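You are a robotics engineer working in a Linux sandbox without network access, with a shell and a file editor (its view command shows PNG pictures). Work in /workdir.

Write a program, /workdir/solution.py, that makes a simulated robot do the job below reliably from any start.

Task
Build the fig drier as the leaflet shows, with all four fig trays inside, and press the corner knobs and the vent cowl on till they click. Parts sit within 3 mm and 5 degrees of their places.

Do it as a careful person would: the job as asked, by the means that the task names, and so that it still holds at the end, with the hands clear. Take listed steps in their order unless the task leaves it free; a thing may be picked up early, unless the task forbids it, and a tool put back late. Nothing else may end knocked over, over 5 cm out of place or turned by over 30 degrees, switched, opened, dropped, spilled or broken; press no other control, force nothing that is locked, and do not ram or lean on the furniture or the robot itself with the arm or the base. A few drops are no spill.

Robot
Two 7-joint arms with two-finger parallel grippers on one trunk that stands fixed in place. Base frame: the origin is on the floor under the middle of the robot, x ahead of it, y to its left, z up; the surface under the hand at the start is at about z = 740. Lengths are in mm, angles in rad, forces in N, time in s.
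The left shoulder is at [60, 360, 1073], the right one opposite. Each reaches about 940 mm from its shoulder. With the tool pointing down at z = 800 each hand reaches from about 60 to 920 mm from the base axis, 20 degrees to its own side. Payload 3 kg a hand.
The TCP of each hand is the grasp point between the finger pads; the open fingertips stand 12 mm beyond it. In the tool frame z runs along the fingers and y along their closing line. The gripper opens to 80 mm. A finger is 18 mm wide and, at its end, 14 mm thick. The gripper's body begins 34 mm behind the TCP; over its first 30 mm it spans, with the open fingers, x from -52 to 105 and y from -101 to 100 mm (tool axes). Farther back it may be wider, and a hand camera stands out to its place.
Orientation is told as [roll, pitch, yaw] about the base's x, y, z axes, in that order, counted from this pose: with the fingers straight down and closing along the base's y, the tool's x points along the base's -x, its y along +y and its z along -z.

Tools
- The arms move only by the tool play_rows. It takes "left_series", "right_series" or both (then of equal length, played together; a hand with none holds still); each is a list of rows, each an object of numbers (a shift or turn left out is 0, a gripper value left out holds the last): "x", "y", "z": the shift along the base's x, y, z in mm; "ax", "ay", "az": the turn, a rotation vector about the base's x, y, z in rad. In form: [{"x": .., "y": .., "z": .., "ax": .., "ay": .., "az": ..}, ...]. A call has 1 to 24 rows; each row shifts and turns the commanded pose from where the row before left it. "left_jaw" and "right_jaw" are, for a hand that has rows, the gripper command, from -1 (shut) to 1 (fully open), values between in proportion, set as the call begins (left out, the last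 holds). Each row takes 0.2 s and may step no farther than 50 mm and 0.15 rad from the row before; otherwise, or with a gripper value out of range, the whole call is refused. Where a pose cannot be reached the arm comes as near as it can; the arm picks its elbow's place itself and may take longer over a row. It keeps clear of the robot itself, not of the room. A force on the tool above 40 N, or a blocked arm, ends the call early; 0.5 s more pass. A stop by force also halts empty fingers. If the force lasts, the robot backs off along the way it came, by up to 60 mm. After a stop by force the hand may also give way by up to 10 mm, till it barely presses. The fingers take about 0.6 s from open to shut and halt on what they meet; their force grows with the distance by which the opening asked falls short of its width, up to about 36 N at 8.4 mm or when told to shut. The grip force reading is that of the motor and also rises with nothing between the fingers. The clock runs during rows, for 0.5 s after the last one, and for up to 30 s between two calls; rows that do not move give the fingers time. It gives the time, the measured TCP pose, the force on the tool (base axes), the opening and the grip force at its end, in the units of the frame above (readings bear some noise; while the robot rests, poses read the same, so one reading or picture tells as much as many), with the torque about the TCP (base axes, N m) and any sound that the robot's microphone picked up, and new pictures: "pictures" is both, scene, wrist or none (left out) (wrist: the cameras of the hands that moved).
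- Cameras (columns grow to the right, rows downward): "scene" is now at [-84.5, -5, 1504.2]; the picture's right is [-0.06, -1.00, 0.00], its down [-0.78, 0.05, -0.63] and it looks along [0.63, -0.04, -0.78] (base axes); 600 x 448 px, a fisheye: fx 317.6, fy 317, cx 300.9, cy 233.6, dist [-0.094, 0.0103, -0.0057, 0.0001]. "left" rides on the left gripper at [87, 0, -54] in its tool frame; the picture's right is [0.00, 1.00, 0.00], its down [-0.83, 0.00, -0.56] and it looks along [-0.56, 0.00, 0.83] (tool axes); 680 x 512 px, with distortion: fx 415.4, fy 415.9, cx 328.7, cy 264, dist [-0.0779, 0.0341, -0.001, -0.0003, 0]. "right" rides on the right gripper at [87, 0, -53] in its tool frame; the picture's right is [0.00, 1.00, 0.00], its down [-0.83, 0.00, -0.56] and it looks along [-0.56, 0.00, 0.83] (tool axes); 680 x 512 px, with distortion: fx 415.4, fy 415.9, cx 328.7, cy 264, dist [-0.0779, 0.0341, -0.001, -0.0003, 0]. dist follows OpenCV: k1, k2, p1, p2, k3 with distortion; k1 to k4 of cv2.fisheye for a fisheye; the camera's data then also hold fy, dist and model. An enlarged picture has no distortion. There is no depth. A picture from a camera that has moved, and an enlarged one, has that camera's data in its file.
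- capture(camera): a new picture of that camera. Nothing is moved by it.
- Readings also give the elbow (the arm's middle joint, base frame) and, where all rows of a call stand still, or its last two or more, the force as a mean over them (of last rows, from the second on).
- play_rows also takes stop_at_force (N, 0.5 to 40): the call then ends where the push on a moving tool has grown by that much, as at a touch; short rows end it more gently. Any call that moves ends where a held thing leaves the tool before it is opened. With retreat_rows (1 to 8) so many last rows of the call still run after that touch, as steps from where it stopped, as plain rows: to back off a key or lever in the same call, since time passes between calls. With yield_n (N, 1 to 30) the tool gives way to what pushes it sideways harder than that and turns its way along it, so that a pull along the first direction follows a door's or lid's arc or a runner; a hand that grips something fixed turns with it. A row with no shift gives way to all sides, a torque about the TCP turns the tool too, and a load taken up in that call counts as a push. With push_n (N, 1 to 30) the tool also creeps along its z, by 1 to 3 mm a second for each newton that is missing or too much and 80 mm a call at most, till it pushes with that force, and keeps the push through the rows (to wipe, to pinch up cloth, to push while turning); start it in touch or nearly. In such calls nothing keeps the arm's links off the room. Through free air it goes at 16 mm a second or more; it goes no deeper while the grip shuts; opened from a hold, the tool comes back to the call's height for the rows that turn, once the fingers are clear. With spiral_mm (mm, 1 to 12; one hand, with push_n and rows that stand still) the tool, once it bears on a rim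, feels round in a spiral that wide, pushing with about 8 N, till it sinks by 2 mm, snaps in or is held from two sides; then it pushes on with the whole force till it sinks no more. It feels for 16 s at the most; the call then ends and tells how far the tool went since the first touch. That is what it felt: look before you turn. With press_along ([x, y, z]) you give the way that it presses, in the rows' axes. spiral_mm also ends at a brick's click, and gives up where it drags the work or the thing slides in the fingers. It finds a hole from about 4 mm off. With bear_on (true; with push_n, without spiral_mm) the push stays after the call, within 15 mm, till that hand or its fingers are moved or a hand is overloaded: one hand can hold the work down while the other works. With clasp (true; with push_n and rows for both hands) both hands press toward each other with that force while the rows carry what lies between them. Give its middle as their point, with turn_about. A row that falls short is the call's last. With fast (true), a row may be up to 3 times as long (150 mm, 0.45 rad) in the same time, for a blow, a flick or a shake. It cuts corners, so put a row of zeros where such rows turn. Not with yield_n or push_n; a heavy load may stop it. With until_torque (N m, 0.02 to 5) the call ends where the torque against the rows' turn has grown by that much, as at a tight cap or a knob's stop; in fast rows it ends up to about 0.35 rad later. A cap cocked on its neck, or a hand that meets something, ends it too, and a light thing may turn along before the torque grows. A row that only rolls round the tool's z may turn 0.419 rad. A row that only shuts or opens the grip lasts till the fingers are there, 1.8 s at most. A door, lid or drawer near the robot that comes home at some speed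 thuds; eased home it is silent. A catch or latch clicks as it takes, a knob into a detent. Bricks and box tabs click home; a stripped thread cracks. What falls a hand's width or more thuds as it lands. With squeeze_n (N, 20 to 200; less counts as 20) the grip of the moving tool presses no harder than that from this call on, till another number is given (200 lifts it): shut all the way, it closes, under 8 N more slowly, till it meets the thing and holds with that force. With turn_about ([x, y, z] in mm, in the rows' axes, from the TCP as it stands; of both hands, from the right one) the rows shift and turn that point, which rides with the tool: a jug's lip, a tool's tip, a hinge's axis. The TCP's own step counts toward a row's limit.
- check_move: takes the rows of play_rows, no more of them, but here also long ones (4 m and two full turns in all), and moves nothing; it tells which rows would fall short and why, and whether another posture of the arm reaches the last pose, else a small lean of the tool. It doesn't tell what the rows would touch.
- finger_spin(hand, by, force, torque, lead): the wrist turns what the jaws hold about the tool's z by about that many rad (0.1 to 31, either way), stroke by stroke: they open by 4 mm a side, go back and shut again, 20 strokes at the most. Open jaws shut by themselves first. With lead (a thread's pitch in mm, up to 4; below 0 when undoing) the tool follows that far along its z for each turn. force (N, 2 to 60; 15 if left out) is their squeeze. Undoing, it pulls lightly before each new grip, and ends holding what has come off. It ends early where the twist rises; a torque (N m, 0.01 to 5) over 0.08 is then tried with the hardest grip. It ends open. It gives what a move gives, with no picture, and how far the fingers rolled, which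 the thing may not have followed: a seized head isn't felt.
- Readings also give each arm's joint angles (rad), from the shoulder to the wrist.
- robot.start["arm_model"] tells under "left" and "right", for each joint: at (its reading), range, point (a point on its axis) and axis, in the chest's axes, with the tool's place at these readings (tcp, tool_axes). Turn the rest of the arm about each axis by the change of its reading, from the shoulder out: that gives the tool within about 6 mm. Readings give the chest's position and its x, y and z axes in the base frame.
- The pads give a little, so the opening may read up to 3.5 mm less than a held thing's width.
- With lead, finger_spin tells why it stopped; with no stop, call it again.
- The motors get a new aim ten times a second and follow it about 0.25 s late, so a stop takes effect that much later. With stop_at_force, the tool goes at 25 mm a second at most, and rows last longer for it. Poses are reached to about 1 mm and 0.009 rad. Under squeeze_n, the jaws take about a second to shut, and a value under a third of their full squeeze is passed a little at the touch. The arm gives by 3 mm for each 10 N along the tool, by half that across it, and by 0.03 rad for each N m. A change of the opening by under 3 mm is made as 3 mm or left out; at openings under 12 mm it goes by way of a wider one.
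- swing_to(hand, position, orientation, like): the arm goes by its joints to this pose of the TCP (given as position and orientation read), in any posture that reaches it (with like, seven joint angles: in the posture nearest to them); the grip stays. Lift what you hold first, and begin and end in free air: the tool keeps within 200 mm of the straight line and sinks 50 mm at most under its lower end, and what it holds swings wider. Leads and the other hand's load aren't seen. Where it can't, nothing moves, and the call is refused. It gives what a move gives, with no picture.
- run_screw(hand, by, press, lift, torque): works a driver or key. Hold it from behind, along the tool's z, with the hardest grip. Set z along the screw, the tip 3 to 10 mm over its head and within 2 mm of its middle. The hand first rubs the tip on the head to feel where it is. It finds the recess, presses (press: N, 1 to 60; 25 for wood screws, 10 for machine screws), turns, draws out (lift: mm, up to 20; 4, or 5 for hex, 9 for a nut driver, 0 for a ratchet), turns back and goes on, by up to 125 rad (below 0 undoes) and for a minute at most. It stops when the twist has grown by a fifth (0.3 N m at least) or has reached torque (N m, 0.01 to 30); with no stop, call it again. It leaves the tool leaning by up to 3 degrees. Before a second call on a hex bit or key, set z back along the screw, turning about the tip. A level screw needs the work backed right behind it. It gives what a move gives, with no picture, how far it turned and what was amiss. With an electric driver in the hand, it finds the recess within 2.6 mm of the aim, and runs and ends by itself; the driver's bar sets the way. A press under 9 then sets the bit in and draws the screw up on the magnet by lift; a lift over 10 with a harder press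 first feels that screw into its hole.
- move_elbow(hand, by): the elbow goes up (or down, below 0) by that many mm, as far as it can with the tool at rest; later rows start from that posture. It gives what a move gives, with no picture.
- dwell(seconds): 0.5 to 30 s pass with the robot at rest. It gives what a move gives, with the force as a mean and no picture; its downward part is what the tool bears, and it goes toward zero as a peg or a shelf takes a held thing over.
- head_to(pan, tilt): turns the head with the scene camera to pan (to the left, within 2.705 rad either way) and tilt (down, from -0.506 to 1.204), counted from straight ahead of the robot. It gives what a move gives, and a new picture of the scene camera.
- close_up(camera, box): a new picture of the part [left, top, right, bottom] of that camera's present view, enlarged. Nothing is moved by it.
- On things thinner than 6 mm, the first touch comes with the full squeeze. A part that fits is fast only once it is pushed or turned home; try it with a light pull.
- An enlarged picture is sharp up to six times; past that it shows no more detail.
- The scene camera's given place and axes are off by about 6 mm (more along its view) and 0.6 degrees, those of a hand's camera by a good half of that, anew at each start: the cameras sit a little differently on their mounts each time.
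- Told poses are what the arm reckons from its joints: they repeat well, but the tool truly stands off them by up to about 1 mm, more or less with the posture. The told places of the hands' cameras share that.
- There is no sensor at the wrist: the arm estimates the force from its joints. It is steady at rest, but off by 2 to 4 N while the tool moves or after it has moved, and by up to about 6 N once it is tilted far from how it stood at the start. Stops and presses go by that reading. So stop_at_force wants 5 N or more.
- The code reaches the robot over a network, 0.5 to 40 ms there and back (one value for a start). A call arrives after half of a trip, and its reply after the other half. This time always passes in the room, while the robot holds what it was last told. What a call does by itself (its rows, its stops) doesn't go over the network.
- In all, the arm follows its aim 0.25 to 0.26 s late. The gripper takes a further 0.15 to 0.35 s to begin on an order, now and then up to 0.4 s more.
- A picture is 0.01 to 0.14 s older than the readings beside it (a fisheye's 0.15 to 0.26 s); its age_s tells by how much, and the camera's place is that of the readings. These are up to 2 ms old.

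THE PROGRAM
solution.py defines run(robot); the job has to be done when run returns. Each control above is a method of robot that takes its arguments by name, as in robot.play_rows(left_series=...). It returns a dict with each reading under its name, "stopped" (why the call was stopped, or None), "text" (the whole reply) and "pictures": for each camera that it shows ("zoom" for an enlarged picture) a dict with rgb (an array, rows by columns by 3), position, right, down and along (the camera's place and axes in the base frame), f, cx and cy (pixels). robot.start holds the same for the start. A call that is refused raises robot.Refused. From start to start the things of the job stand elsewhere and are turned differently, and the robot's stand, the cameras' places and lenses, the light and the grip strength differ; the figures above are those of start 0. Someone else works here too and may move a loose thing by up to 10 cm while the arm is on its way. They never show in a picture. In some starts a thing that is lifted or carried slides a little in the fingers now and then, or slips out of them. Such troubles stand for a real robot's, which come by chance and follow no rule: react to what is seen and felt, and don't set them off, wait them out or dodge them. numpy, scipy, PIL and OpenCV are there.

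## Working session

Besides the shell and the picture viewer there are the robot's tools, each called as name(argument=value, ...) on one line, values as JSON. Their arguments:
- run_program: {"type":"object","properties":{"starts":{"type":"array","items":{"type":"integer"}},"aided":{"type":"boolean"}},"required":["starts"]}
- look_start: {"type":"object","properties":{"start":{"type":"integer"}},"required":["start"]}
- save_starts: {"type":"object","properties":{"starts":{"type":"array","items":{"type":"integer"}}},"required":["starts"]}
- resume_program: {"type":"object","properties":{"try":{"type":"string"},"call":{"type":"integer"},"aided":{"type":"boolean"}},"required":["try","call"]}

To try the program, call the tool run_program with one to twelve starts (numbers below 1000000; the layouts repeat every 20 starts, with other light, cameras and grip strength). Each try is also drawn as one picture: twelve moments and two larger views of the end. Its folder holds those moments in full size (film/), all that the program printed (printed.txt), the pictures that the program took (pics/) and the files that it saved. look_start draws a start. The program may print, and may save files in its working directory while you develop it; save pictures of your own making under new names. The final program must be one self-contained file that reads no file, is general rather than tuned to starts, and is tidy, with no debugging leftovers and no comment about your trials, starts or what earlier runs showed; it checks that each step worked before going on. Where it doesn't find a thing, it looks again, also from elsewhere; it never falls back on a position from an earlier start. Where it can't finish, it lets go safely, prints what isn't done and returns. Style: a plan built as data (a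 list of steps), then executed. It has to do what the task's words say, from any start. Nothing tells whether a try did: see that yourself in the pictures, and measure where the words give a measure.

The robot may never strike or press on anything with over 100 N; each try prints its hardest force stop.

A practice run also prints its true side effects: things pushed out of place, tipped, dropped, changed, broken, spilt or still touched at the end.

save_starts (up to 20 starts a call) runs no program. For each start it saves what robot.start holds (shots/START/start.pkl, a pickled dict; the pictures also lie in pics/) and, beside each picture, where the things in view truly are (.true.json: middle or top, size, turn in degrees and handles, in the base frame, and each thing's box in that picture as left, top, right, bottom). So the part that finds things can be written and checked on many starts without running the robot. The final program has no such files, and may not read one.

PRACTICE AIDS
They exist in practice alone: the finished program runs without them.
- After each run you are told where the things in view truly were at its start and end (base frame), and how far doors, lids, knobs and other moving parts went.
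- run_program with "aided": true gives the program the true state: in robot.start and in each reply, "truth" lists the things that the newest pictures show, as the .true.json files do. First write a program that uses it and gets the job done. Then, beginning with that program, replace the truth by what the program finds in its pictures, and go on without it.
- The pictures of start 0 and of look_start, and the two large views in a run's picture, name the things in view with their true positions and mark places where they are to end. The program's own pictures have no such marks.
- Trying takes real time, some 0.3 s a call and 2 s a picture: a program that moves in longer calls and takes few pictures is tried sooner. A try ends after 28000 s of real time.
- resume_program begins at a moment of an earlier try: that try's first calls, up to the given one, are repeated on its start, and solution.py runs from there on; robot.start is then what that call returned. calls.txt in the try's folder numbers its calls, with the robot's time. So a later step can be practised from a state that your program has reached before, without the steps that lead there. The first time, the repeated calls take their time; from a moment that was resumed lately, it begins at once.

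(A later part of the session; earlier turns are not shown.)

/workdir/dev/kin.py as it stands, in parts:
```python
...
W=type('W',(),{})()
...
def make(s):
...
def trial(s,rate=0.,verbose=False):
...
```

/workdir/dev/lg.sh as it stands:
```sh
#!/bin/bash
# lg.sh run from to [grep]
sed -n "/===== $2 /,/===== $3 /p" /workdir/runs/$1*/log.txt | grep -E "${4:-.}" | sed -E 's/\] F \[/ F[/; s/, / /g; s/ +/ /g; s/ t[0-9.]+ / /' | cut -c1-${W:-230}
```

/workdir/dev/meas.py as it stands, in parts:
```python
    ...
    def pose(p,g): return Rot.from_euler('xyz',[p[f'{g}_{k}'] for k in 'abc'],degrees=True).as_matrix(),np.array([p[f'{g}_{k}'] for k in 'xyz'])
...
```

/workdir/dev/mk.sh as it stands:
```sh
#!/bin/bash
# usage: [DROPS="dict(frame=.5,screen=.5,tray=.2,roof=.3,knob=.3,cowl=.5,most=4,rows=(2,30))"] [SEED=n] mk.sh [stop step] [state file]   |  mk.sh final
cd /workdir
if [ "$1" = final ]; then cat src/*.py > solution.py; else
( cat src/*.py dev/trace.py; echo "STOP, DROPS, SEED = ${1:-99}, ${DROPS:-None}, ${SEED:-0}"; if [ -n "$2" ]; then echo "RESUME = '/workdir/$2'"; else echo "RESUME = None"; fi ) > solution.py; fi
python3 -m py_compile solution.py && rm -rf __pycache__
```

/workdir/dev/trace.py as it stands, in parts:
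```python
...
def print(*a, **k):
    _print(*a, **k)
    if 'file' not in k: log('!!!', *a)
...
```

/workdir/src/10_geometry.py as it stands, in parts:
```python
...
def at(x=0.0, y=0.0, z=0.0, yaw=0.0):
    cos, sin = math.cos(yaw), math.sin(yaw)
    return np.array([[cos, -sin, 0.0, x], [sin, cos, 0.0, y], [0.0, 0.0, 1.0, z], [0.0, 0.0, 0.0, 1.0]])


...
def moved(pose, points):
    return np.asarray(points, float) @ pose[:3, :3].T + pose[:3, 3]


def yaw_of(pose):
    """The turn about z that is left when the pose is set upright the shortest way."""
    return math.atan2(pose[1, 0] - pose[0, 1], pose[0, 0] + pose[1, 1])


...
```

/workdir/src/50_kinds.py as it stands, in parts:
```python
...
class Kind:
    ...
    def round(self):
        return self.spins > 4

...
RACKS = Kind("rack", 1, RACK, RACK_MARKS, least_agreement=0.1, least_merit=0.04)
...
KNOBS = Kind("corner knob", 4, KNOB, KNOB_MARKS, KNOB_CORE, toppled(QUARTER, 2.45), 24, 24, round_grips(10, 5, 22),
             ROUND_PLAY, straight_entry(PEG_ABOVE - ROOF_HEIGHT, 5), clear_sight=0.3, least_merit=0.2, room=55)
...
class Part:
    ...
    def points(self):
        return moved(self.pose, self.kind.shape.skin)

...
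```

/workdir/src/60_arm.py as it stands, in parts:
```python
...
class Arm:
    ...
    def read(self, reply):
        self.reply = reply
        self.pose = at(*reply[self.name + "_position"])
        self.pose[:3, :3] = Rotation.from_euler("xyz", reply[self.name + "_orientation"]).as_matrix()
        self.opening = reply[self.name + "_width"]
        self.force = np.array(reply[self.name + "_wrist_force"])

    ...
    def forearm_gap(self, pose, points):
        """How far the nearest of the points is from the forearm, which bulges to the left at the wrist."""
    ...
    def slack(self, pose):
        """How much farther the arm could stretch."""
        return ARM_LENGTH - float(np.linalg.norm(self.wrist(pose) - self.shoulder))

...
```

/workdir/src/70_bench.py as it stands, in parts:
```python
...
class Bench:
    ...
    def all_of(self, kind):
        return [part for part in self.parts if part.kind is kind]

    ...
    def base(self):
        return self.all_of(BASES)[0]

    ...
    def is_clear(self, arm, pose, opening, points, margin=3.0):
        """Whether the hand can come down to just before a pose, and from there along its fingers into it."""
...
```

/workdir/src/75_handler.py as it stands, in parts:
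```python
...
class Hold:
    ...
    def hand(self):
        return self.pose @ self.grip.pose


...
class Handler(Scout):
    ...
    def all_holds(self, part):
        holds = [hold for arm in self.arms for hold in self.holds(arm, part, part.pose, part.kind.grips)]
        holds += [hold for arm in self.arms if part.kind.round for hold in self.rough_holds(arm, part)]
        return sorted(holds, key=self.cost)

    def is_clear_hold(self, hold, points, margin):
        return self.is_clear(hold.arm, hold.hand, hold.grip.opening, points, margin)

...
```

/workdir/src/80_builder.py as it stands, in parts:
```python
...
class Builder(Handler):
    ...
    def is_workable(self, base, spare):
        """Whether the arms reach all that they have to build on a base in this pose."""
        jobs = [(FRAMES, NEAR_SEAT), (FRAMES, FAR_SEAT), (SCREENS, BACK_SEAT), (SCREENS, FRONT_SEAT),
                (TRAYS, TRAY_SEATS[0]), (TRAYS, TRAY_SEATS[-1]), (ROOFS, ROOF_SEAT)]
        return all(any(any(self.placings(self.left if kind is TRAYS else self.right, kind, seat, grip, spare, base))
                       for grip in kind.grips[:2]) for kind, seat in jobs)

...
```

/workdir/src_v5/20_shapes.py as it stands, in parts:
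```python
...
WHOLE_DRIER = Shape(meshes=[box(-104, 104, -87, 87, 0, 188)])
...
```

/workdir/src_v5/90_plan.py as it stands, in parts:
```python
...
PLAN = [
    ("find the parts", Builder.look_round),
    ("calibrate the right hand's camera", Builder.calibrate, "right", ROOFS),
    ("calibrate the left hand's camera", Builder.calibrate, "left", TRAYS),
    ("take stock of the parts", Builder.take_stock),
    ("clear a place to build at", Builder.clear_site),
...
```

```bash
cd /workdir && cat > /tmp/t3.py <<'E'
import sys; sys.argv=['x']
exec(open('/workdir/dev/kin.py').read().split("if __name__=='__main__':\n    a=sys")[0])
for s in (80,85,108):
  b=trial(s,0)
  k=[p for p in b.parts if p.kind is KNOBS and not p.holder][0]; rack=b.all_of(RACKS)[0]
  H=b.all_holds(k); print(k.pose[:2,3].round(),'rack',rack.pose[:2,3],'base',b.base.pose[:2,3].round(),'dist',np.hypot(k.pose[0,3]-60,k.pose[1,3]+360).round(),len(H))
  H=[h for h in H if b.is_clear(h.arm,h.hand,h.grip.opening,rack.points(),1.)]; print(len(H))
  for h in H[:4]: print(h.arm.name[0],'%.0f'%np.degrees(yaw_of(h.hand)),h.hand[:3,2].round(2),h.hand[:3,3].round(),'slack %.0f'%h.arm.slack(h.hand),[round(h.arm.forearm_gap(h.hand,moved(at(0,dy)@b.base.pose,WHOLE_DRIER.skin))) for dy in (0,20,40,60,80,100)])
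  print([(dy,[int(b.is_workable(at(dx,dy)@b.base.pose,22)) for dx in (0,-20)]) for dy in range(0,140,20)])
E
python3 /tmp/t3.py | cut -c1-200; python3 - <<'E'
import sys; sys.argv=['x']
exec(open('/workdir/dev/kin.py').read().split("if __name__=='__main__':\n    a=sys")[0])
D=[]
for s in range(20):
    W.rng=np.random.default_rng(s); b=make(s)
    D+=[(round(float(np.hypot(p.pose[0,3]-60,p.pose[1,3]+360))),s,p.kind.name[-4:],int(p.pose[0,3]),int(p.pose[1,3]-W.c)) for p in b.parts if p.kind.round]
print(sorted(D)[::-1][:12]); print([d for d in D if d[4]>-200])
E
```

```text
80 FAIL 19: no corner knob can be reached 6s grips 13 ['19: no corner knob can be reached', '19: no corner knob can be reached'] 
[861. -36.] rack [ 835. -155.] base [626.  72.] dist 864.0 61
0
[(0, [1, 1]), (20, [0, 1]), (40, [0, 0]), (60, [0, 0]), (80, [0, 0]), (100, [0, 0]), (120, [0, 0])]
85 FAIL 19: no corner knob can be reached 5s grips 13 ['19: no corner knob can be reached', '19: no corner knob can be reached'] 
[898. -77.] rack [ 835. -205.] base [626.  16.] dist 885.0 12
0
[(0, [1, 1]), (20, [1, 1]), (40, [1, 1]), (60, [1, 1]), (80, [0, 1]), (100, [0, 0]), (120, [0, 0])]
108 FAIL 19: no corner knob can be reached 23s grips 14 ['moved fig tray [850. 100.]', '19: no corner knob can be reached', '19: no corner knob can be reached'] 
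[ 878. -132.] rack [ 835. -305.] base [672. -58.] dist 849.0 94
53
r 15 [-0.42 -0.11  0.9 ] [ 875. -133.  757.] slack 24 [-45, -45, -46, -47, -30, -10]
r 0 [-0.43  0.    0.9 ] [ 875. -132.  757.] slack 21 [-54, -36, -36, -49, -43, -23]
r -15 [-0.42  0.11  0.9 ] [ 875. -131.  757.] slack 14 [-57, -50, -32, -42, -50, -36]
r 165 [-0.55  0.15  0.83] [ 873. -131.  757.] slack 28 [-55, -51, -33, -48, -50, -31]
[(0, [1, 1]), (20, [1, 1]), (40, [1, 1]), (60, [0, 1]), (80, [0, 1]), (100, [0, 0]), (120, [0, 0])]
[(868, 0, 'knob', 921, -417), (867, 11, 'knob', 927, -448), (843, 4, 'knob', 887, -473), (839, 9, 'cowl', 891, -473), (839, 1, 'knob', 880, -483), (825, 18, 'knob', 884, -457), (824, 12, 'knob', 855, -142), (800, 6, 'cowl', 859, -429), (784, 14, 'cowl', 844, -437), (775, 8, 'knob', 831, -438), (773, 0, 'knob', 827, -409), (770, 2, 'cowl', 800, -524)]
[(554, 0, 'knob', 552, -56), (492, 2, 'knob', 523, -143), (714, 3, 'knob', 741, -146), (648, 4, 'knob', 673, -99), (642, 5, 'knob', 567, 34), (824, 12, 'knob', 855, -142), (669, 13, 'knob', 627, -55), (676, 15, 'knob', 636, -57), (599, 16, 'knob', 534, -94), (695, 17, 'knob', 617, -44)]
```

```bash
cd /workdir && cat > /tmp/t3.py <<'E'
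import sys; sys.argv=['x']
exec(open('/workdir/dev/kin.py').read().split("if __name__=='__main__':\n    a=sys")[0])
FULL=list(PLAN); PLAN[:]=FULL[:19]
b=trial(12,0)
k=[p for p in b.parts if p.kind is KNOBS and not p.holder][0]; rack=b.all_of(RACKS)[0]
H=b.all_holds(k); print(k.pose[:2,3].round(),'rack',rack.pose[:2,3],'base',b.base.pose[:2,3].round(),len(H))
H=[h for h in H if b.is_clear(h.arm,h.hand,h.grip.opening,rack.points(),1.)]; print(len(H))
for h in H[:14]: print(h.arm.name[0],'%.0f'%np.degrees(yaw_of(h.hand)),h.hand[:3,2].round(2),h.hand[:3,3].round(),'slack %.0f'%h.arm.slack(h.hand),b.is_clear_hold(h,rack.points(),3.),[round(h.arm.forearm_gap(h.hand,moved(at(0,dy)@b.base.pose,WHOLE_DRIER.skin))) for dy in (0,20,40,60,80,100)])
print([(dy,[int(b.is_workable(at(dx,dy)@b.base.pose,22)) for dx in (0,-20)]) for dy in range(0,140,20)])
E
python3 /tmp/t3.py | cut -c1-200
```

```text
12 ok 18s grips 14  
[ 855. -142.] rack [ 835. -255.] base [619.  29.] 498
4
r 80 [-0.19 -0.05  0.98] [ 854. -139.  760.] slack 12 False [-22, -6, 13, 32, 51, 71]
r 90 [-0.19 -0.05  0.98] [ 853. -139.  760.] slack 12 True [-22, -6, 13, 32, 51, 71]
r 90 [-0.19 -0.05  0.98] [ 853. -143.  760.] slack 14 False [-20, -3, 16, 35, 55, 74]
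r 91 [-0.14 -0.24  0.96] [ 854. -140.  760.] slack 10 False [15, 31, 49, 68, 87, 106]
[(0, [1, 1]), (20, [1, 1]), (40, [1, 1]), (60, [0, 1]), (80, [0, 0]), (100, [0, 0]), (120, [0, 0])]
```

```bash
cd /workdir && dev/mk.sh
```

```text
(no output)
```

run_program(starts=[24,25,31,32,33,34,35,36,37,38,39], aided=true)

```text
start 24: the program ran to its end; ended at 814 s after 572 calls; force stops 0; side effects: none; picture: runs/037_start24/film.png
truly, at the start (base frame, mm): drier base middle [813.0, -26.0, 749.0], turned -87.0 degrees; side frame middle [835.0, -236.0, 835.0], turned 90.0 degrees; side frame middle [835.0, -384.0, 835.0], turned -90.0 degrees; fly screen middle [835.0, -280.0, 815.0], turned 0.0 degrees; fly screen middle [835.0, -330.0, 815.0], turned 0.0 degrees; fig tray middle [656.0, 210.0, 749.0], turned 3.0 degrees; fig tray middle [614.0, 392.0, 749.0], turned 163.0 degrees; fig tray middle [836.0, 195.0, 749.0], turned 25.0 degrees; fig tray middle [829.0, 401.0, 749.0], turned 58.0 degrees; drier roof middle [616.0, -285.0, 752.0], turned -89.0 degrees; corner knob middle [887.0, -523.0, 750.0], turned -66.0 degrees; corner knob middle [673.0, -149.0, 750.0], turned 38.0 degrees; corner knob middle [746.0, -478.0, 750.0], turned -140.0 degrees; corner knob middle [731.0, -583.0, 750.0], turned 13.0 degrees; vent cowl middle [601.0, -443.0, 758.0], turned 9.0 degrees
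truly, at the end (base frame, mm): drier base middle [685.0, -55.0, 749.0], turned -88.0 degrees; side frame middle [683.0, 22.0, 831.0], turned 92.0 degrees; side frame middle [688.0, -133.0, 831.0], turned -88.0 degrees; fly screen middle [753.0, -53.0, 828.0], turned 92.0 degrees; fly screen middle [619.0, -57.0, 828.0], turned 92.0 degrees; fig tray middle [687.0, -54.0, 783.0], turned -88.0 degrees; fig tray middle [686.0, -54.0, 815.0], turned 92.0 degrees; fig tray middle [686.0, -54.0, 847.0], turned 92.0 degrees; fig tray middle [686.0, -55.0, 879.0], turned 92.0 degrees; drier roof middle [686.0, -55.0, 912.0], turned -88.0 degrees; corner knob middle [615.0, 27.0, 918.0], turned 5.0 degrees; corner knob middle [751.0, 31.0, 918.0], turned -93.0 degrees; corner knob middle [620.0, -141.0, 918.0], turned 49.0 degrees; vent cowl middle [686.0, -55.0, 932.0], turned 43.0 degrees
built

start 25: the program ran to its end; ended at 834 s after 585 calls; force stops 0; side effects: none; picture: runs/037_start25/film.png
truly, at the start (base frame, mm): drier base middle [709.0, 5.0, 749.0], turned -95.0 degrees; side frame middle [835.0, -186.0, 835.0], turned 90.0 degrees; side frame middle [835.0, -334.0, 835.0], turned -90.0 degrees; fly screen middle [835.0, -230.0, 815.0], turned 0.0 degrees; fly screen middle [835.0, -280.0, 815.0], turned 0.0 degrees; fig tray middle [643.0, 236.0, 749.0], turned -83.0 degrees; fig tray middle [632.0, 434.0, 749.0], turned 146.0 degrees; fig tray middle [818.0, 231.0, 749.0], turned -103.0 degrees; fig tray middle [834.0, 445.0, 749.0], turned 106.0 degrees; drier roof middle [618.0, -231.0, 752.0], turned -91.0 degrees; corner knob middle [567.0, 34.0, 750.0], turned 42.0 degrees; corner knob middle [605.0, -439.0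, 750.0], turned -177.0 degrees; corner knob middle [747.0, -421.0, 750.0], turned 39.0 degrees; corner knob middle [804.0, -476.0, 750.0], turned 35.0 degrees; vent cowl middle [659.0, -384.0, 758.0], turned 81.0 degrees
truly, at the end (base frame, mm): drier base middle [632.0, 4.0, 749.0], turned -96.0 degrees; side frame middle [640.0, 81.0, 831.0], turned 84.0 degrees; side frame middle [624.0, -73.0, 831.0], turned -96.0 degrees; fly screen middle [566.0, 11.0, 828.0], turned 84.0 degrees; fly screen middle [699.0, -3.0, 828.0], turned 84.0 degrees; fig tray middle [634.0, 3.0, 783.0], turned -96.0 degrees; fig tray middle [635.0, 2.0, 847.0], turned 84.0 degrees; fig tray middle [635.0, 2.0, 815.0], turned -96.0 degrees; fig tray middle [635.0, 5.0, 879.0], turned 84.0 degrees; drier roof middle [631.0, 4.0, 912.0], turned -96.0 degrees; corner knob middle [573.0, 94.0, 918.0], turned 52.0 degrees; corner knob middle [708.0, 80.0, 918.0], turned -133.0 degrees; corner knob middle [556.0, -73.0, 918.0], turned 78.0 degrees; vent cowl middle [631.0, 4.0, 932.0], turned 118.0 degrees
slide fig tray 2 in: the fig tray is not where it was
built

start 31: the program ran to its end; ended at 856 s after 590 calls; force stops 0; side effects: none; picture: runs/037_start31/film.png
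truly, at the start (base frame, mm): drier base middle [779.0, 99.0, 749.0], turned -87.0 degrees; side frame middle [835.0, -86.0, 835.0], turned 90.0 degrees; side frame middle [835.0, -234.0, 835.0], turned -90.0 degrees; fly screen middle [835.0, -130.0, 815.0], turned 0.0 degrees; fly screen middle [835.0, -180.0, 815.0], turned 0.0 degrees; fig tray middle [625.0, 357.0, 749.0], turned -124.0 degrees; fig tray middle [626.0, 550.0, 749.0], turned -26.0 degrees; fig tray middle [853.0, 328.0, 749.0], turned 137.0 degrees; fig tray middle [854.0, 595.0, 749.0], turned 119.0 degrees; drier roof middle [650.0, -148.0, 752.0], turned -88.0 degrees; corner knob middle [762.0, -334.0, 750.0], turned -147.0 degrees; corner knob middle [626.0, -442.0, 750.0], turned -136.0 degrees; corner knob middle [625.0, -369.0, 750.0], turned -58.0 degrees; vent cowl middle [564.0, -327.0, 758.0], turned -55.0 degrees
truly, at the end (base frame, mm): drier base middle [615.0, 89.0, 749.0], turned -88.0 degrees; side frame middle [612.0, 167.0, 831.0], turned 92.0 degrees; side frame middle [618.0, 12.0, 831.0], turned -88.0 degrees; fly screen middle [548.0, 86.0, 828.0], turned 92.0 degrees; fly screen middle [681.0, 92.0, 828.0], turned 92.0 degrees; fig tray middle [617.0, 89.0, 783.0], turned 92.0 degrees; fig tray middle [615.0, 91.0, 847.0], turned -88.0 degrees; fig tray middle [617.0, 89.0, 815.0], turned 92.0 degrees; fig tray middle [616.0, 89.0, 879.0], turned 92.0 degrees; drier roof middle [615.0, 89.0, 912.0], turned -88.0 degrees; corner knob middle [544.0, 170.0, 918.0], turned -106.0 degrees; corner knob middle [550.0, 3.0, 918.0], turned -75.0 degrees; corner knob middle [679.0, 176.0, 918.0], turned -12.0 degrees; vent cowl middle [615.0, 89.0, 932.0], turned -24.0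 degrees
slide the front screen down: the fly screen slipped out of the fingers
built

start 32: the program ran to its end; ended at 1199 s after 709 calls; force stops 0; side effects: none; picture: runs/037_start32/film.png
truly, at the start (base frame, mm): drier base middle [792.0, -1.0, 749.0], turned -91.0 degrees; side frame middle [835.0, -186.0, 835.0], turned 90.0 degrees; side frame middle [835.0, -334.0, 835.0], turned -90.0 degrees; fly screen middle [835.0, -230.0, 815.0], turned 0.0 degrees; fly screen middle [835.0, -280.0, 815.0], turned 0.0 degrees; fig tray middle [671.0, 240.0, 749.0], turned -93.0 degrees; fig tray middle [646.0, 429.0, 749.0], turned 153.0 degrees; fig tray middle [594.0, -31.0, 749.0], turned -84.0 degrees; fig tray middle [825.0, 415.0, 749.0], turned 99.0 degrees; drier roof middle [625.0, -243.0, 752.0], turned -94.0 degrees; corner knob middle [855.0, -142.0, 750.0], turned -80.0 degrees; corner knob middle [601.0, -389.0, 750.0], turned 172.0 degrees; corner knob middle [764.0, -563.0, 750.0], turned 121.0 degrees; corner knob middle [742.0, -394.0, 750.0], turned 171.0 degrees; vent cowl middle [772.0, -484.0, 758.0], turned 130.0 degrees
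truly, at the end (base frame, mm): drier base middle [654.0, -8.0, 749.0], turned -92.0 degrees; side frame middle [657.0, 70.0, 831.0], turned 88.0 degrees; side frame middle [651.0, -85.0, 831.0], turned -92.0 degrees; fly screen middle [587.0, -5.0, 828.0], turned 88.0 degrees; fly screen middle [721.0, -10.0, 828.0], turned 88.0 degrees; fig tray middle [657.0, -7.0, 783.0], turned -92.0 degrees; fig tray middle [655.0, -8.0, 815.0], turned 88.0 degrees; fig tray middle [656.0, -8.0, 879.0], turned -92.0 degrees; fig tray middle [655.0, -7.0, 847.0], turned 88.0 degrees; drier roof middle [655.0, -8.0, 912.0], turned -92.0 degrees; corner knob middle [855.0, -142.0, 750.0], turned -80.0 degrees; corner knob middle [589.0, 78.0, 918.0], turned -147.0 degrees; corner knob middle [583.0, -89.0, 918.0], turned 168.0 degrees; corner knob middle [725.0, 74.0, 918.0], turned 164.0 degrees; vent cowl middle [772.0, -484.0, 758.0], turned 130.0 degrees
clear a place to build at: the fig tray is not where it was
press corner knob 4 on till it clicks: no corner knob can be reached
press corner knob 4 on till it clicks: no corner knob can be reached
press corner knob 4 on till it clicks: no corner knob can be reached
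press corner knob 4 on till it clicks: no corner knob can be reached
press corner knob 4 on till it clicks: no corner knob can be reached
press corner knob 4 on till it clicks: no corner knob can be reached
press corner knob 4 on till it clicks: no corner knob can be reached
press corner knob 4 on till it clicks: no corner knob can be reached
press corner knob 4 on till it clicks: no corner knob can be reached
press corner knob 4 on till it clicks: no corner knob can be reached
FAILED at 19 press corner knob 4 on till it clicks

start 33: the program ran to its end; ended at 839 s after 579 calls; force stops 0; side effects: none; picture: runs/037_start33/film.png
truly, at the start (base frame, mm): drier base middle [767.0, 49.0, 749.0], turned -86.0 degrees; side frame middle [835.0, -136.0, 835.0], turned 90.0 degrees; side frame middle [835.0, -284.0, 835.0], turned -90.0 degrees; fly screen middle [835.0, -180.0, 815.0], turned 0.0 degrees; fly screen middle [835.0, -230.0, 815.0], turned 0.0 degrees; fig tray middle [605.0, 268.0, 749.0], turned -80.0 degrees; fig tray middle [589.0, 481.0, 749.0], turned 91.0 degrees; fig tray middle [790.0, 266.0, 749.0], turned -83.0 degrees; fig tray middle [778.0, 494.0, 749.0], turned -59.0 degrees; drier roof middle [636.0, -235.0, 752.0], turned -91.0 degrees; corner knob middle [773.0, -377.0, 750.0], turned 41.0 degrees; corner knob middle [627.0, -5.0, 750.0], turned -96.0 degrees; corner knob middle [713.0, -489.0, 750.0], turned 144.0 degrees; corner knob middle [615.0, -486.0, 750.0], turned 115.0 degrees; vent cowl middle [652.0, -390.0, 758.0], turned -135.0 degrees
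truly, at the end (base frame, mm): drier base middle [649.0, 11.0, 749.0], turned -86.0 degrees; side frame middle [644.0, 88.0, 831.0], turned 94.0 degrees; side frame middle [654.0, -66.0, 831.0], turned -86.0 degrees; fly screen middle [582.0, 7.0, 828.0], turned 94.0 degrees; fly screen middle [716.0, 16.0, 828.0], turned 94.0 degrees; fig tray middle [651.0, 12.0, 783.0], turned -86.0 degrees; fig tray middle [652.0, 12.0, 879.0], turned -87.0 degrees; fig tray middle [651.0, 12.0, 815.0], turned -86.0 degrees; fig tray middle [651.0, 11.0, 847.0], turned -86.0 degrees; drier roof middle [649.0, 11.0, 912.0], turned -86.0 degrees; corner knob middle [711.0, 99.0, 918.0], turned 90.0 degrees; corner knob middle [576.0, 90.0, 918.0], turned -91.0 degrees; corner knob middle [722.0, -68.0, 918.0], turned 178.0 degrees; corner knob middle [586.0, -77.0, 918.0], turned 169.0 degrees; vent cowl middle [649.0, 11.0, 932.0], turned -103.0 degrees
peg the other side frame into the base: the side frame slipped out of the fingers
built

start 34: the program ran to its end; ended at 832 s after 627 calls; force stops 0; side effects: none; picture: runs/037_start34/film.png
truly, at the start (base frame, mm): drier base middle [777.0, 44.0, 749.0], turned 179.0 degrees; side frame middle [835.0, -136.0, 835.0], turned 90.0 degrees; side frame middle [835.0, -284.0, 835.0], turned -90.0 degrees; fly screen middle [835.0, -180.0, 815.0], turned 0.0 degrees; fly screen middle [835.0, -230.0, 815.0], turned 0.0 degrees; fig tray middle [590.0, 239.0, 749.0], turned 86.0 degrees; fig tray middle [623.0, 463.0, 749.0], turned 151.0 degrees; fig tray middle [819.0, 270.0, 749.0], turned -108.0 degrees; fig tray middle [828.0, 492.0, 749.0], turned -7.0 degrees; drier roof middle [642.0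, -221.0, 752.0], turned -92.0 degrees; corner knob middle [763.0, -375.0, 750.0], turned 179.0 degrees; corner knob middle [643.0, -398.0, 750.0], turned -42.0 degrees; corner knob middle [713.0, -402.0, 750.0], turned 68.0 degrees; corner knob middle [559.0, -449.0, 750.0], turned 137.0 degrees; vent cowl middle [844.0, -387.0, 758.0], turned 98.0 degrees
truly, at the end (base frame, mm): drier base middle [642.0, 15.0, 749.0], turned 180.0 degrees; side frame middle [564.0, 15.0, 831.0], turned 180.0 degrees; side frame middle [720.0, 14.0, 831.0], turned 0.0 degrees; fly screen middle [642.0, 82.0, 828.0], turned 0.0 degrees; fly screen middle [641.0, -53.0, 828.0], turned 0.0 degrees; fig tray middle [642.0, 12.0, 783.0], turned 180.0 degrees; fig tray middle [641.0, 12.0, 847.0], turned 180.0 degrees; fig tray middle [641.0, 13.0, 815.0], turned 180.0 degrees; fig tray middle [643.0, 12.0, 879.0], turned 180.0 degrees; drier roof middle [642.0, 14.0, 912.0], turned 0.0 degrees; corner knob middle [726.0, 82.0, 918.0], turned -157.0 degrees; corner knob middle [726.0, -54.0, 918.0], turned -12.0 degrees; corner knob middle [558.0, 83.0, 918.0], turned 106.0 degrees; corner knob middle [557.0, -53.0, 918.0], turned 172.0 degrees; vent cowl middle [642.0, 14.0, 932.0], turned 136.0 degrees
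press corner knob 3 on till it clicks: the corner knob does not go in
press corner knob 3 on till it clicks: it sticks on the way in
built

start 35: the program ran to its end; ended at 862 s after 597 calls; force stops 0; side effects: none; picture: runs/037_start35/film.png
truly, at the start (base frame, mm): drier base middle [771.0, 49.0, 749.0], turned -89.0 degrees; side frame middle [835.0, -136.0, 835.0], turned 90.0 degrees; side frame middle [835.0, -284.0, 835.0], turned -90.0 degrees; fly screen middle [835.0, -180.0, 815.0], turned 0.0 degrees; fly screen middle [835.0, -230.0, 815.0], turned 0.0 degrees; fig tray middle [627.0, 307.0, 749.0], turned -60.0 degrees; fig tray middle [626.0, 550.0, 749.0], turned -49.0 degrees; fig tray middle [861.0, 266.0, 749.0], turned -89.0 degrees; fig tray middle [856.0, 447.0, 749.0], turned -71.0 degrees; drier roof middle [621.0, -200.0, 752.0], turned -94.0 degrees; corner knob middle [636.0, -7.0, 750.0], turned -165.0 degrees; corner knob middle [709.0, -492.0, 750.0], turned 155.0 degrees; corner knob middle [590.0, -466.0, 750.0], turned -45.0 degrees; corner knob middle [636.0, -358.0, 750.0], turned -101.0 degrees; vent cowl middle [657.0, -426.0, 758.0], turned 33.0 degrees
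truly, at the end (base frame, mm): drier base middle [654.0, 38.0, 749.0], turned -102.0 degrees; side frame middle [669.0, 114.0, 831.0], turned 78.0 degrees; side frame middle [637.0, -37.0, 831.0], turned -102.0 degrees; fly screen middle [588.0, 52.0, 828.0], turned 78.0 degrees; fig tray middle [655.0, 39.0, 783.0], turned -101.0 degrees; fig tray middle [656.0, 38.0, 815.0], turned -102.0 degrees; fig tray middle [656.0, 38.0, 847.0], turned -102.0 degrees; drier roof middle [653.0, 38.0, 912.0], turned -102.0 degrees; corner knob middle [703.0, -58.0, 918.0], turned -72.0 degrees; corner knob middle [570.0, -30.0, 918.0], turned -155.0 degrees; corner knob middle [737.0, 107.0, 918.0], turned -5.0 degrees; corner knob middle [604.0, 135.0, 918.0], turned -55.0 degrees; vent cowl middle [653.0, 38.0, 932.0], turned 68.0 degrees
built

start 36: the program ran to its end; ended at 779 s after 559 calls; force stops 0; side effects: none; picture: runs/037_start36/film.png
truly, at the start (base frame, mm): drier base middle [698.0, 100.0, 749.0], turned -175.0 degrees; side frame middle [835.0, -86.0, 835.0], turned 90.0 degrees; side frame middle [835.0, -234.0, 835.0], turned -90.0 degrees; fly screen middle [835.0, -130.0, 815.0], turned 0.0 degrees; fly screen middle [835.0, -180.0, 815.0], turned 0.0 degrees; fig tray middle [616.0, 337.0, 749.0], turned 165.0 degrees; fig tray middle [609.0, 509.0, 749.0], turned -100.0 degrees; fig tray middle [806.0, 343.0, 749.0], turned -110.0 degrees; fig tray middle [782.0, 579.0, 749.0], turned 177.0 degrees; drier roof middle [640.0, -144.0, 752.0], turned -79.0 degrees; corner knob middle [903.0, -319.0, 750.0], turned 86.0 degrees; corner knob middle [662.0, -367.0, 750.0], turned -12.0 degrees; corner knob middle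 [534.0, 6.0, 750.0], turned 135.0 degrees; corner knob middle [585.0, -303.0, 750.0], turned -148.0 degrees; vent cowl middle [761.0, -342.0, 758.0], turned 51.0 degrees
truly, at the end (base frame, mm): drier base middle [634.0, 73.0, 749.0], turned -174.0 degrees; side frame middle [558.0, 66.0, 831.0], turned -174.0 degrees; side frame middle [711.0, 82.0, 831.0], turned 6.0 degrees; fly screen middle [628.0, 141.0, 828.0], turned 6.0 degrees; fig tray middle [636.0, 73.0, 783.0], turned -174.0 degrees; fig tray middle [635.0, 72.0, 847.0], turned -174.0 degrees; fig tray middle [636.0, 73.0, 815.0], turned -174.0 degrees; fig tray middle [635.0, 72.0, 879.0], turned -174.0 degrees; drier roof middle [635.0, 74.0, 912.0], turned 6.0 degrees; corner knob middle [559.0, -2.0, 918.0], turned 110.0 degrees; corner knob middle [545.0, 133.0, 918.0], turned 36.0 degrees; corner knob middle [725.0, 14.0, 918.0], turned 140.0 degrees; corner knob middle [711.0, 150.0, 918.0], turned -119.0 degrees; vent cowl middle [635.0, 74.0, 932.0], turned 78.0 degrees
built

start 37: the program ran to its end; ended at 1073 s after 716 calls; force stops 0; side effects: none; picture: runs/037_start37/film.png
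truly, at the start (base frame, mm): drier base middle [814.0, 107.0, 749.0], turned -91.0 degrees; side frame middle [835.0, -86.0, 835.0], turned 90.0 degrees; side frame middle [835.0, -234.0, 835.0], turned -90.0 degrees; fly screen middle [835.0, -130.0, 815.0], turned 0.0 degrees; fly screen middle [835.0, -180.0, 815.0], turned 0.0 degrees; fig tray middle [632.0, 161.0, 749.0], turned -1.0 degrees; fig tray middle [643.0, 590.0, 749.0], turned -71.0 degrees; fig tray middle [793.0, 316.0, 749.0], turned -76.0 degrees; fig tray middle [860.0, 502.0, 749.0], turned -70.0 degrees; drier roof middle [621.0, -128.0, 752.0], turned -83.0 degrees; corner knob middle [685.0, -480.0, 750.0], turned -1.0 degrees; corner knob middle [617.0, 56.0, 750.0], turned -88.0 degrees; corner knob middle [606.0, -345.0, 750.0], turned -26.0 degrees; vent cowl middle [662.0, -312.0, 758.0], turned 177.0 degrees
truly, at the end (base frame, mm): drier base middle [606.0, 107.0, 749.0], turned -97.0 degrees; side frame middle [615.0, 184.0, 831.0], turned 83.0 degrees; side frame middle [596.0, 30.0, 831.0], turned -97.0 degrees; fly screen middle [539.0, 115.0, 828.0], turned 83.0 degrees; fig tray middle [605.0, 107.0, 783.0], turned -96.0 degrees; fig tray middle [608.0, 107.0, 879.0], turned 83.0 degrees; fig tray middle [607.0, 105.0, 815.0], turned -96.0 degrees; fig tray middle [608.0, 106.0, 847.0], turned -97.0 degrees; drier roof middle [606.0, 107.0, 912.0], turned -97.0 degrees; corner knob middle [548.0, 198.0, 918.0], turned -70.0 degrees; corner knob middle [683.0, 181.0, 918.0], turned 8.0 degrees; corner knob middle [528.0, 31.0, 918.0], turned 87.0 degrees; vent cowl middle [606.0, 107.0, 932.0], turned -153.0 degrees
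draw the base within reach: the side frame is not seen at the drier
draw the base within reach: the side frame is not seen at the drier
draw the base within reach: the side frame is not seen at the drier
draw the base within reach: the side frame is not seen at the drier
draw the base within reach: the side frame is not seen at the drier
built

start 38: the program ran to its end; ended at 782 s after 555 calls; force stops 0; side effects: none; picture: runs/037_start38/film.png
truly, at the start (base frame, mm): drier base middle [793.0, 50.0, 749.0], turned 180.0 degrees; side frame middle [835.0, -136.0, 835.0], turned 90.0 degrees; side frame middle [835.0, -284.0, 835.0], turned -90.0 degrees; fly screen middle [835.0, -180.0, 815.0], turned 0.0 degrees; fly screen middle [835.0, -230.0, 815.0], turned 0.0 degrees; fig tray middle [600.0, 162.0, 749.0], turned -93.0 degrees; fig tray middle [637.0, 476.0, 749.0], turned 56.0 degrees; fig tray middle [835.0, 301.0, 749.0], turned -107.0 degrees; fig tray middle [824.0, 532.0, 749.0], turned -78.0 degrees; drier roof middle [640.0, -178.0, 752.0], turned -94.0 degrees; corner knob middle [565.0, -454.0, 750.0], turned 121.0 degrees; corner knob middle [631.0, -364.0, 750.0], turned -103.0 degrees; corner knob middle [884.0, -407.0, 750.0], turned -34.0 degrees; corner knob middle [626.0, -312.0, 750.0], turned 180.0 degrees; vent cowl middle [669.0, -435.0, 758.0], turned 109.0 degrees
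truly, at the end (base frame, mm): drier base middle [677.0, 25.0, 749.0], turned 178.0 degrees; side frame middle [599.0, 27.0, 831.0], turned 179.0 degrees; side frame middle [754.0, 23.0, 831.0], turned -1.0 degrees; fly screen middle [678.0, 92.0, 828.0], turned -1.0 degrees; fly screen middle [675.0, -43.0, 828.0], turned -2.0 degrees; fig tray middle [676.0, 23.0, 783.0], turned -1.0 degrees; fig tray middle [675.0, 22.0, 847.0], turned -2.0 degrees; fig tray middle [676.0, 23.0, 815.0], turned 179.0 degrees; fig tray middle [677.0, 23.0, 879.0], turned 178.0 degrees; drier roof middle [676.0, 24.0, 912.0], turned -2.0 degrees; corner knob middle [595.0, 95.0, 918.0], turned 168.0 degrees; corner knob middle [591.0, -41.0, 918.0], turned 1.0 degrees; corner knob middle [761.0, 91.0, 918.0], turned -127.0 degrees; vent cowl middle [676.0, 24.0, 932.0], turned 137.0 degrees
built

start 39: the program ran to its end; ended at 854 s after 610 calls; force stops 0; side effects: none; picture: runs/037_start39/film.png
truly, at the start (base frame, mm): drier base middle [669.0, -55.0, 749.0], turned -90.0 degrees; side frame middle [835.0, -236.0, 835.0], turned 90.0 degrees; side frame middle [835.0, -384.0, 835.0], turned -90.0 degrees; fly screen middle [835.0, -280.0, 815.0], turned 0.0 degrees; fly screen middle [835.0, -330.0, 815.0], turned 0.0 degrees; fig tray middle [645.0, 181.0, 749.0], turned -96.0 degrees; fig tray middle [625.0, 429.0, 749.0], turned 104.0 degrees; fig tray middle [841.0, 173.0, 749.0], turned -94.0 degrees; fig tray middle [868.0, 393.0, 749.0], turned -4.0 degrees; drier roof middle [634.0, -285.0, 752.0], turned -90.0 degrees; corner knob middle [597.0, -424.0, 750.0], turned 50.0 degrees; corner knob middle [522.0, -330.0, 750.0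], turned -130.0 degrees; corner knob middle [718.0, -451.0, 750.0], turned -47.0 degrees; corner knob middle [657.0, -603.0, 750.0], turned 142.0 degrees; vent cowl middle [749.0, -552.0, 758.0], turned 58.0 degrees
truly, at the end (base frame, mm): drier base middle [682.0, -53.0, 749.0], turned -95.0 degrees; side frame middle [689.0, 25.0, 831.0], turned 85.0 degrees; side frame middle [676.0, -130.0, 831.0], turned -95.0 degrees; fly screen middle [615.0, -47.0, 828.0], turned 85.0 degrees; fig tray middle [685.0, -53.0, 783.0], turned -95.0 degrees; fig tray middle [685.0, -53.0, 847.0], turned 85.0 degrees; fig tray middle [685.0, -54.0, 815.0], turned -95.0 degrees; fig tray middle [684.0, -52.0, 879.0], turned -95.0 degrees; drier roof middle [683.0, -53.0, 912.0], turned -95.0 degrees; corner knob middle [757.0, 26.0, 918.0], turned 78.0 degrees; corner knob middle [621.0, 36.0, 918.0], turned -100.0 degrees; corner knob middle [608.0, -131.0, 918.0], turned -7.0 degrees; vent cowl middle [683.0, -53.0, 932.0], turned 105.0 degrees
slide fig tray 3 in: the fig tray slipped out of the fingers
press the vent cowl on till it clicks: the vent cowl is not where it was
built
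```

```bash
cd /workdir && for d in runs/037_*; do echo -n "$(basename $d | cut -c10-): "; grep "adj push_tray" $d/log.txt | sed -E 's/.*rel \[([^ ]+) ([^ ]+) ([^ ]+) ([^ ]+) ([^ ]+) ([^ ]+)\].*/(\1 \2 y\6)/' | tr '\n' ' '; echo; done; W=250 dev/lg.sh 037_start25 10 11 | tail -22
```

```text
24: (1.0 -2.0 y0.2) (1.3 -0.5 y0.3) (1.0 -0.6 y0.3) (0.2 -0.1 y-0.0) 
25: (-0.8 -2.9 y0.2) (-1.6 -3.3 y0.0) (-1.0 -3.5 y-0.1) (1.1 -3.2 y-0.1) 
31: (-0.8 -2.3 y0.0) (-0.4 -2.3 y0.3) (0.8 -0.7 y-0.4) (-0.5 -1.2 y0.2) 
32: (0.6 -2.9 y-0.0) (-0.3 -1.4 y-0.4) (0.9 -1.2 y-0.1) (-0.2 -1.8 y-0.3) 
33: (-0.2 -3.2 y-0.0) (0.1 -2.6 y0.1) (-0.1 -3.1 y-0.0) (0.2 -3.1 y-0.2) 
34: (-0.3 -3.0 y0.2) (-1.1 -1.8 y0.1) (-1.6 -2.5 y-0.3) (0.1 -3.4 y0.0) 
35: (0.3 -1.6 y0.6) (-0.1 -2.6 y0.2) (0.3 -3.2 y0.0) (1.9 -1.8 y0.4) 
36: (1.0 -1.9 y-0.2) (1.5 -2.0 y0.0) (0.2 -2.7 y-0.1) (-0.1 -2.5 y-0.1) 
37: (0.2 -0.2 y0.8) (-1.1 -1.5 y0.3) (-0.7 -2.5 y-0.0) (0.6 -2.6 y-0.2) 
38: (-0.5 -2.7 y0.0) (-0.3 -2.6 y-0.1) (-1.2 -3.4 y-0.2) (0.2 -2.5 y-0.1) 
39: (-0.3 -3.5 y-0.1) (-1.1 -3.4 y-0.2) (-0.3 -3.4 y-0.3) (0.5 -2.5 y-0.3) 
212 settle<close_on l 1 [0. 0. 0.] -> [587.5 229.6 783.7] [-0.002 -0.007 -1.449 F[2.3 -1.5 -0.5] w 28.4 
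213 feel<close_on l 7 [ -0. -0.1 -26. ] -> [587.4 229.9 758.2] [-0.002 -0.007 -1.447 F[0.4 -0.1 0.3] w 28.4 
214 set_jaws<close_on l 2 [0. 0. 0.] -> [587.4 229.9 758.2] [-0.002 -0.007 -1.447 F[0.5 -0.2 0.3] w 6.4 
215 pick<fetch l 3 [ 0. 0. 30.] -> [587.3 229.6 788.0] [-0.005 -0.007 -1.449 F[1.1 -0.8 -3.0] w 6.4 
216 cross<travel l 12 [-183.2 -202.7 167.9] -> [404.1 27.2 956.1] [0.003 0.002 -1.669 F[1.2 0.4 -2.6] w 6.4 
217 cross<travel l 4 [ -0. -0.3 -150.3] -> [404.1 27.2 805.4] [0.005 -0.002 -1.668 F[1.1 0.1 -0.9] w 6.4 
219 adj line_up TRAY n3 q 0.00 0.67 0.62 0.59 [1.3 -0.2 0.2 0.1 0.0 -0.1] [0.9 1.2 -0.9 0.2 0.2 0.0] at [462.1 20.7 787.9 -0.3 -0.4 84.5] rel [-2.1 173.0 48.6 -0.4 -0.1 0.1] true [461.0 21.0] z787.0 yaw-96.0 tilt0
220 settle<engage l 2 [ 21.2 0.1 -10.1] -> [425.0 27.4 795.5] [-0.006 0.0 -1.67 F[1.6 0.4 -1.5] w 6.4 
221 engage<slide_in l 14 [39.8 -3.9 0. ] -> [464.6 22.9 795.7] [-0.005 0.0 -1.669 F[1.5 0.1 -2.2] w 6.4 
223 adj engage TRAY n3 q 0.00 0.67 0.61 0.57 [-0.2 0.3 0.3 0.0 -0.0 0.0] [-0.4 0.3 0.6 -0.4 -0.2 0.0] at [522.6 16.7 777.9 0.4 0.4 84.4] rel [0.2 112.1 38.1 0.5 -0.0 0.0] true [521.0 17.0] z776.0 yaw-96.0 tilt1
224 feel<slide_in l 15 [69.7 -7.1 -0.1] -> [533.4 16.0 795.5] [-0.005 0.0 -1.669 F[1.7 -1.2 -2.4] w 6.4 
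225 feel<slide_in l 3 [ 0. 0. -4.] -> [533.5 15.2 792.1] [-0.002 -0.004 -1.668 F[0.7 -0.8 0.0] w 6.4 
226 set_jaws<let_go l 2 [0. 0. 0.] -> [533.4 15.6 791.7] [-0.002 -0.004 -1.668 F[0.9 -1.1 -1.1] w 28.4 
227 slide_in<build_in l 2 [ 0. 0. 18.] -> [533.7 15.5 810.1] [-0.002 -0.003 -1.67 F[-0.7 -0.2 0.0] w 28.4 
228 slide_in<build_in l 4 [-63. 6.1 -0.4] -> [470.7 21.5 809.1] [0.0 -0.003 -1.669 F[2.3 0.9 -1.1] w 28.4 
229 travel<push_tray l 1 [0. 0.1 0.6] -> [470.8 21.5 809.1] [-0.002 -0.003 -1.669 F[2.3 0.6 -1.0] w 28.4 
230 set_jaws<push_tray l 2 [0. 0. 0.] -> [470.7 21.3 809.9] [-0.003 0.003 -1.67 F[1.8 0.4 -1.3] w 80.0 
231 settle<push_tray l 1 [ 2. 0.1 -18.2] -> [472.9 21.4 791.9] [-0.002 -0.005 -1.67 F[1.5 0.2 0.8] w 80.0 
232 feel<push_tray l 13 [48.5 -4.8 -0.2] -> [521.0 16.3 791.6] [-0.002 -0.005 -1.67 F[1.8 -0.9 -2.6] w 79.8 
233 push_tray<build_in l 6 [-4.9 0.9 60.1] -> [516.0 17.3 851.5] [0.005 0.005 -1.67 F[1.9 -0.6 -2.0] w 80.0 
235 adj push_tray TRAY n3 q 0.65 0.55 0.63 0.70 [-1.4 0.5 1.9 0.0 0.0 -0.3] [-2.2 -2.5 1.3 -0.0 0.1 -0.2] at [636.3 3.1 775.0 -0.1 0.0 84.2] rel [-0.8 -2.9 33.3 -0.1 0.0 0.2] true [635.0 4.0] z774.0 yaw-96.0 tilt0
235 ===== 11 slide fig tray 2 in 439s
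```

```bash
cd /workdir && W=215 dev/lg.sh 037_start37 6 7 'adj|!!!|locate|grip|draw_base|views' | head -36
```

```text
138 locate drier base [73.6 73.2 73.5 73.1 74.0 73.7 74.0 73.0] [814.3 106.7 740.9 0.2 -0.2 88.9] d [-0.5 0.4 2.6 -0.1 -0.1 0.5]
139 set_jaws<draw_base l 2 [0. 0. 0.] -> [735.6 109.0 1138.6] [-0.002 0.003 0.005 F[0.3 0.1 1.0] w 38.4 
142 grip left side frame 29 tilt 0.40
150 draw_base<site_base l 24 [-118. 0. 0.] -> [734.3 21.8 897.9] [0.005 0.4 3.112 F[5.3 -0.1 4.1] w 15.7 
151 draw_base<site_base l 20 [-98.3 0. 0. ] -> [637.3 22.4 897.7] [0.003 0.401 3.112 F[5.9 1.3 4.3] w 15.7 
152 draw_base<site_base l 1 [0. 0. 0.] -> [637.1 22.2 897.6] [0.002 0.401 3.112 F[5.6 0.9 3.5] w 15.7 
154 draw_base<site_base l 4 [ 0. 0. 35.] -> [635.7 21.8 932.4] [0.002 0.401 3.121 F[1.3 0.3 -0.3] w 37.8 
155 locate drier base [27.6 17.3 25.9 33.9 33.4 36.6 27.7 26.4] [598.4 -4.1 742.8 0.2 -0.0 80.3] d [-110.5 -0.9 2.4 0.1 0.1 -8.6]
158 locate drier base [54.1 0.0 35.2 35.6 51.8 60.7 0.0 0.0] [518.4 -41.1 741.9 -0.0 -0.2 63.7] d [-50.0 72.7 -0.9 -0.3 -0.1 -16.6]
158 adj draw_base FRAME n4 q 0.18 0.17 0.43 0.00 [2.0 1.3 -0.4 -0.0 0.0 1.4] [0.9 1.9 0.2 1.3 -0.6 -0.5] at [582.5 -85.7 760.8 1.6 0.4 79.8] rel [-85.0 2.6 18.5 1.3 -0.6 -1.9] true [599.0 30.0] z744.0 yaw-92.0 tilt0
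158 !!! draw the base within reach: the side frame is not seen at the drier
159 set_jaws<views_around r 2 [0. 0. 0.] -> [652.2 -145.2 1211.8] [0.004 -0.452 0.998 F[-0.3 -0.3 0.1] w 79.4 
164 set_jaws<views_around l 2 [0. 0. 0.] -> [358.6 210.0 1213.0] [0.0 -0.454 -0.998 F[2.1 -0.7 0.4] w 80.0 
180 views recover 7 from call 158 [585.4 -80.7 790.1]
194 views inspect 6 from call 180 [644.7 80.1 795.5]
194 !!! inspect side frame False q [25.2 24.8 24.3 24.1] mid [649.4 86.4 784.1] tilt 96 true [599.0 30.0] z744.0 yaw-92.0 tilt0 31s
209 views inspect 7 from call 194 [604.4 20.9 829.5]
209 !!! inspect side frame True q [64.6 64.5 46.2 44.1] mid [599.9 29.6 832.0] tilt 0 true [599.0 30.0] z744.0 yaw-92.0 tilt0 44s
215 grip left side frame 0 tilt 0.00
225 locate drier base [47.4 48.2 18.4 31.7 49.1 41.9 49.2 48.3] [537.7 4.7 741.8 -0.1 0.0 69.4] d [49.6 3.0 -0.3 0.1 0.3 5.8]
225 adj line_up FRAME n2 q 0.13 0.84 0.07 0.80 [-0.8 0.4 0.2 -0.0 0.0 1.0] [0.6 -1.4 -0.5 0.7 -0.0 0.3] at [481.8 -116.5 795.5 0.4 -0.9 64.2] rel [-132.3 11.6 53.3 -0.1 -1.0 -6.2] true [483.0 -110.0] z779.0 yaw-116.
225 !!! draw the base within reach: the side frame is not seen at the drier
230 locate drier base [41.1 39.2 15.9 41.5 42.4 40.2 39.8 41.3] [558.4 20.1 741.8 -0.1 0.1 68.0] d [21.7 -14.0 0.0 0.1 0.0 -1.4]
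230 adj line_up FRAME n2 q 0.15 0.88 0.10 0.78 [-2.1 0.5 -0.7 -0.0 -0.0 0.1] [0.7 -1.1 -0.5 0.7 -0.0 0.2] at [509.8 -73.1 796.0 0.1 -0.7 69.5] rel [-102.6 9.7 54.7 -0.3 -0.8 1.5] true [510.0 -66.0] z780.0 yaw-111.0 
230 !!! draw the base within reach: the side frame is not seen at the drier
234 locate drier base [38.3 39.6 20.0 30.1 39.4 39.0 37.9 38.5] [591.1 61.7 741.0 0.1 -0.2 66.3] d [50.8 -14.8 -0.6 -0.0 -0.3 -1.7]
234 adj line_up FRAME n2 q 0.18 0.87 0.20 0.77 [-1.4 1.2 0.5 -0.0 -0.0 0.5] [0.6 -0.8 -0.3 0.5 0.1 0.2] at [526.3 -58.0 788.2 0.4 -0.1 68.5] rel [-134.1 11.1 47.1 0.3 -0.1 1.7] true [528.0 -51.0] z772.0 yaw-112.0 ti
234 !!! draw the base within reach: the side frame is not seen at the drier
239 locate drier base [50.2 49.1 25.1 41.7 50.0 37.1 49.1 47.9] [616.0 105.6 738.6 -0.2 -0.3 68.6] d [50.2 -5.0 -2.6 -0.2 0.0 2.3]
239 adj line_up FRAME n2 q 0.14 0.91 0.21 0.79 [-0.7 1.7 -0.1 0.0 0.0 -0.1] [0.7 -1.2 -0.4 0.6 -0.0 0.2] at [558.5 -14.4 795.9 0.4 -1.0 66.1] rel [-131.9 7.5 57.7 0.0 -0.9 -2.4] true [559.0 -8.0] z780.0 yaw-114.0 ti
239 !!! draw the base within reach: the side frame is not seen at the drier
244 locate drier base [40.8 45.5 20.8 39.4 41.3 47.7 55.0 55.4] [605.0 108.1 741.3 -0.2 -0.4 87.1] d [-1.6 11.1 2.8 -0.1 -0.1 18.5]
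244 adj line_up FRAME n2 q 0.96 0.88 0.74 0.85 [-1.3 1.4 0.5 0.4 -0.1 0.5] [0.5 -1.2 -0.2 0.7 0.0 0.1] at [584.7 27.3 796.7 0.3 -0.7 68.8] rel [-80.1 15.4 55.3 -0.3 -0.4 -18.8] true [586.0 34.0] z780.0 yaw-111.0 til
248 adj line_up FRAME n1 q 0.96 0.84 0.70 0.76 [0.0 0.0 0.0 0.2 0.0 0.1] [-0.3 -0.3 -0.1 -0.2 0.0 0.1] at [599.5 21.7 788.2 -0.0 0.1 87.8] rel [-85.2 0.6 46.7 -0.1 0.2 0.2] true [599.0 30.0] z772.0 yaw-92.0 tilt0
256 adj engage FRAME n1 q 0.96 0.89 0.66 0.77 [-0.1 0.2 0.1 0.0 0.1 -0.1] [-0.1 -0.0 -0.2 -0.1 0.0 -0.2] at [600.2 22.8 767.7 0.3 -0.1 87.6] rel [-84.1 -0.4 26.0 -0.0 -0.1 0.1] true [600.0 30.0] z752.0 yaw-92.0 tilt
261 adj stand_in FRAME n1 q 0.96 0.85 0.81 0.84 [0.0 -0.2 0.2 0.1 -0.0 0.0] [-0.1 -0.5 0.5 -0.1 0.0 0.0] at [600.3 22.8 760.2 0.2 0.0 87.6] rel [-84.1 -0.3 18.4 -0.1 0.0 0.0] true [600.0 31.0] z744.0 yaw-92.0 tilt0
```

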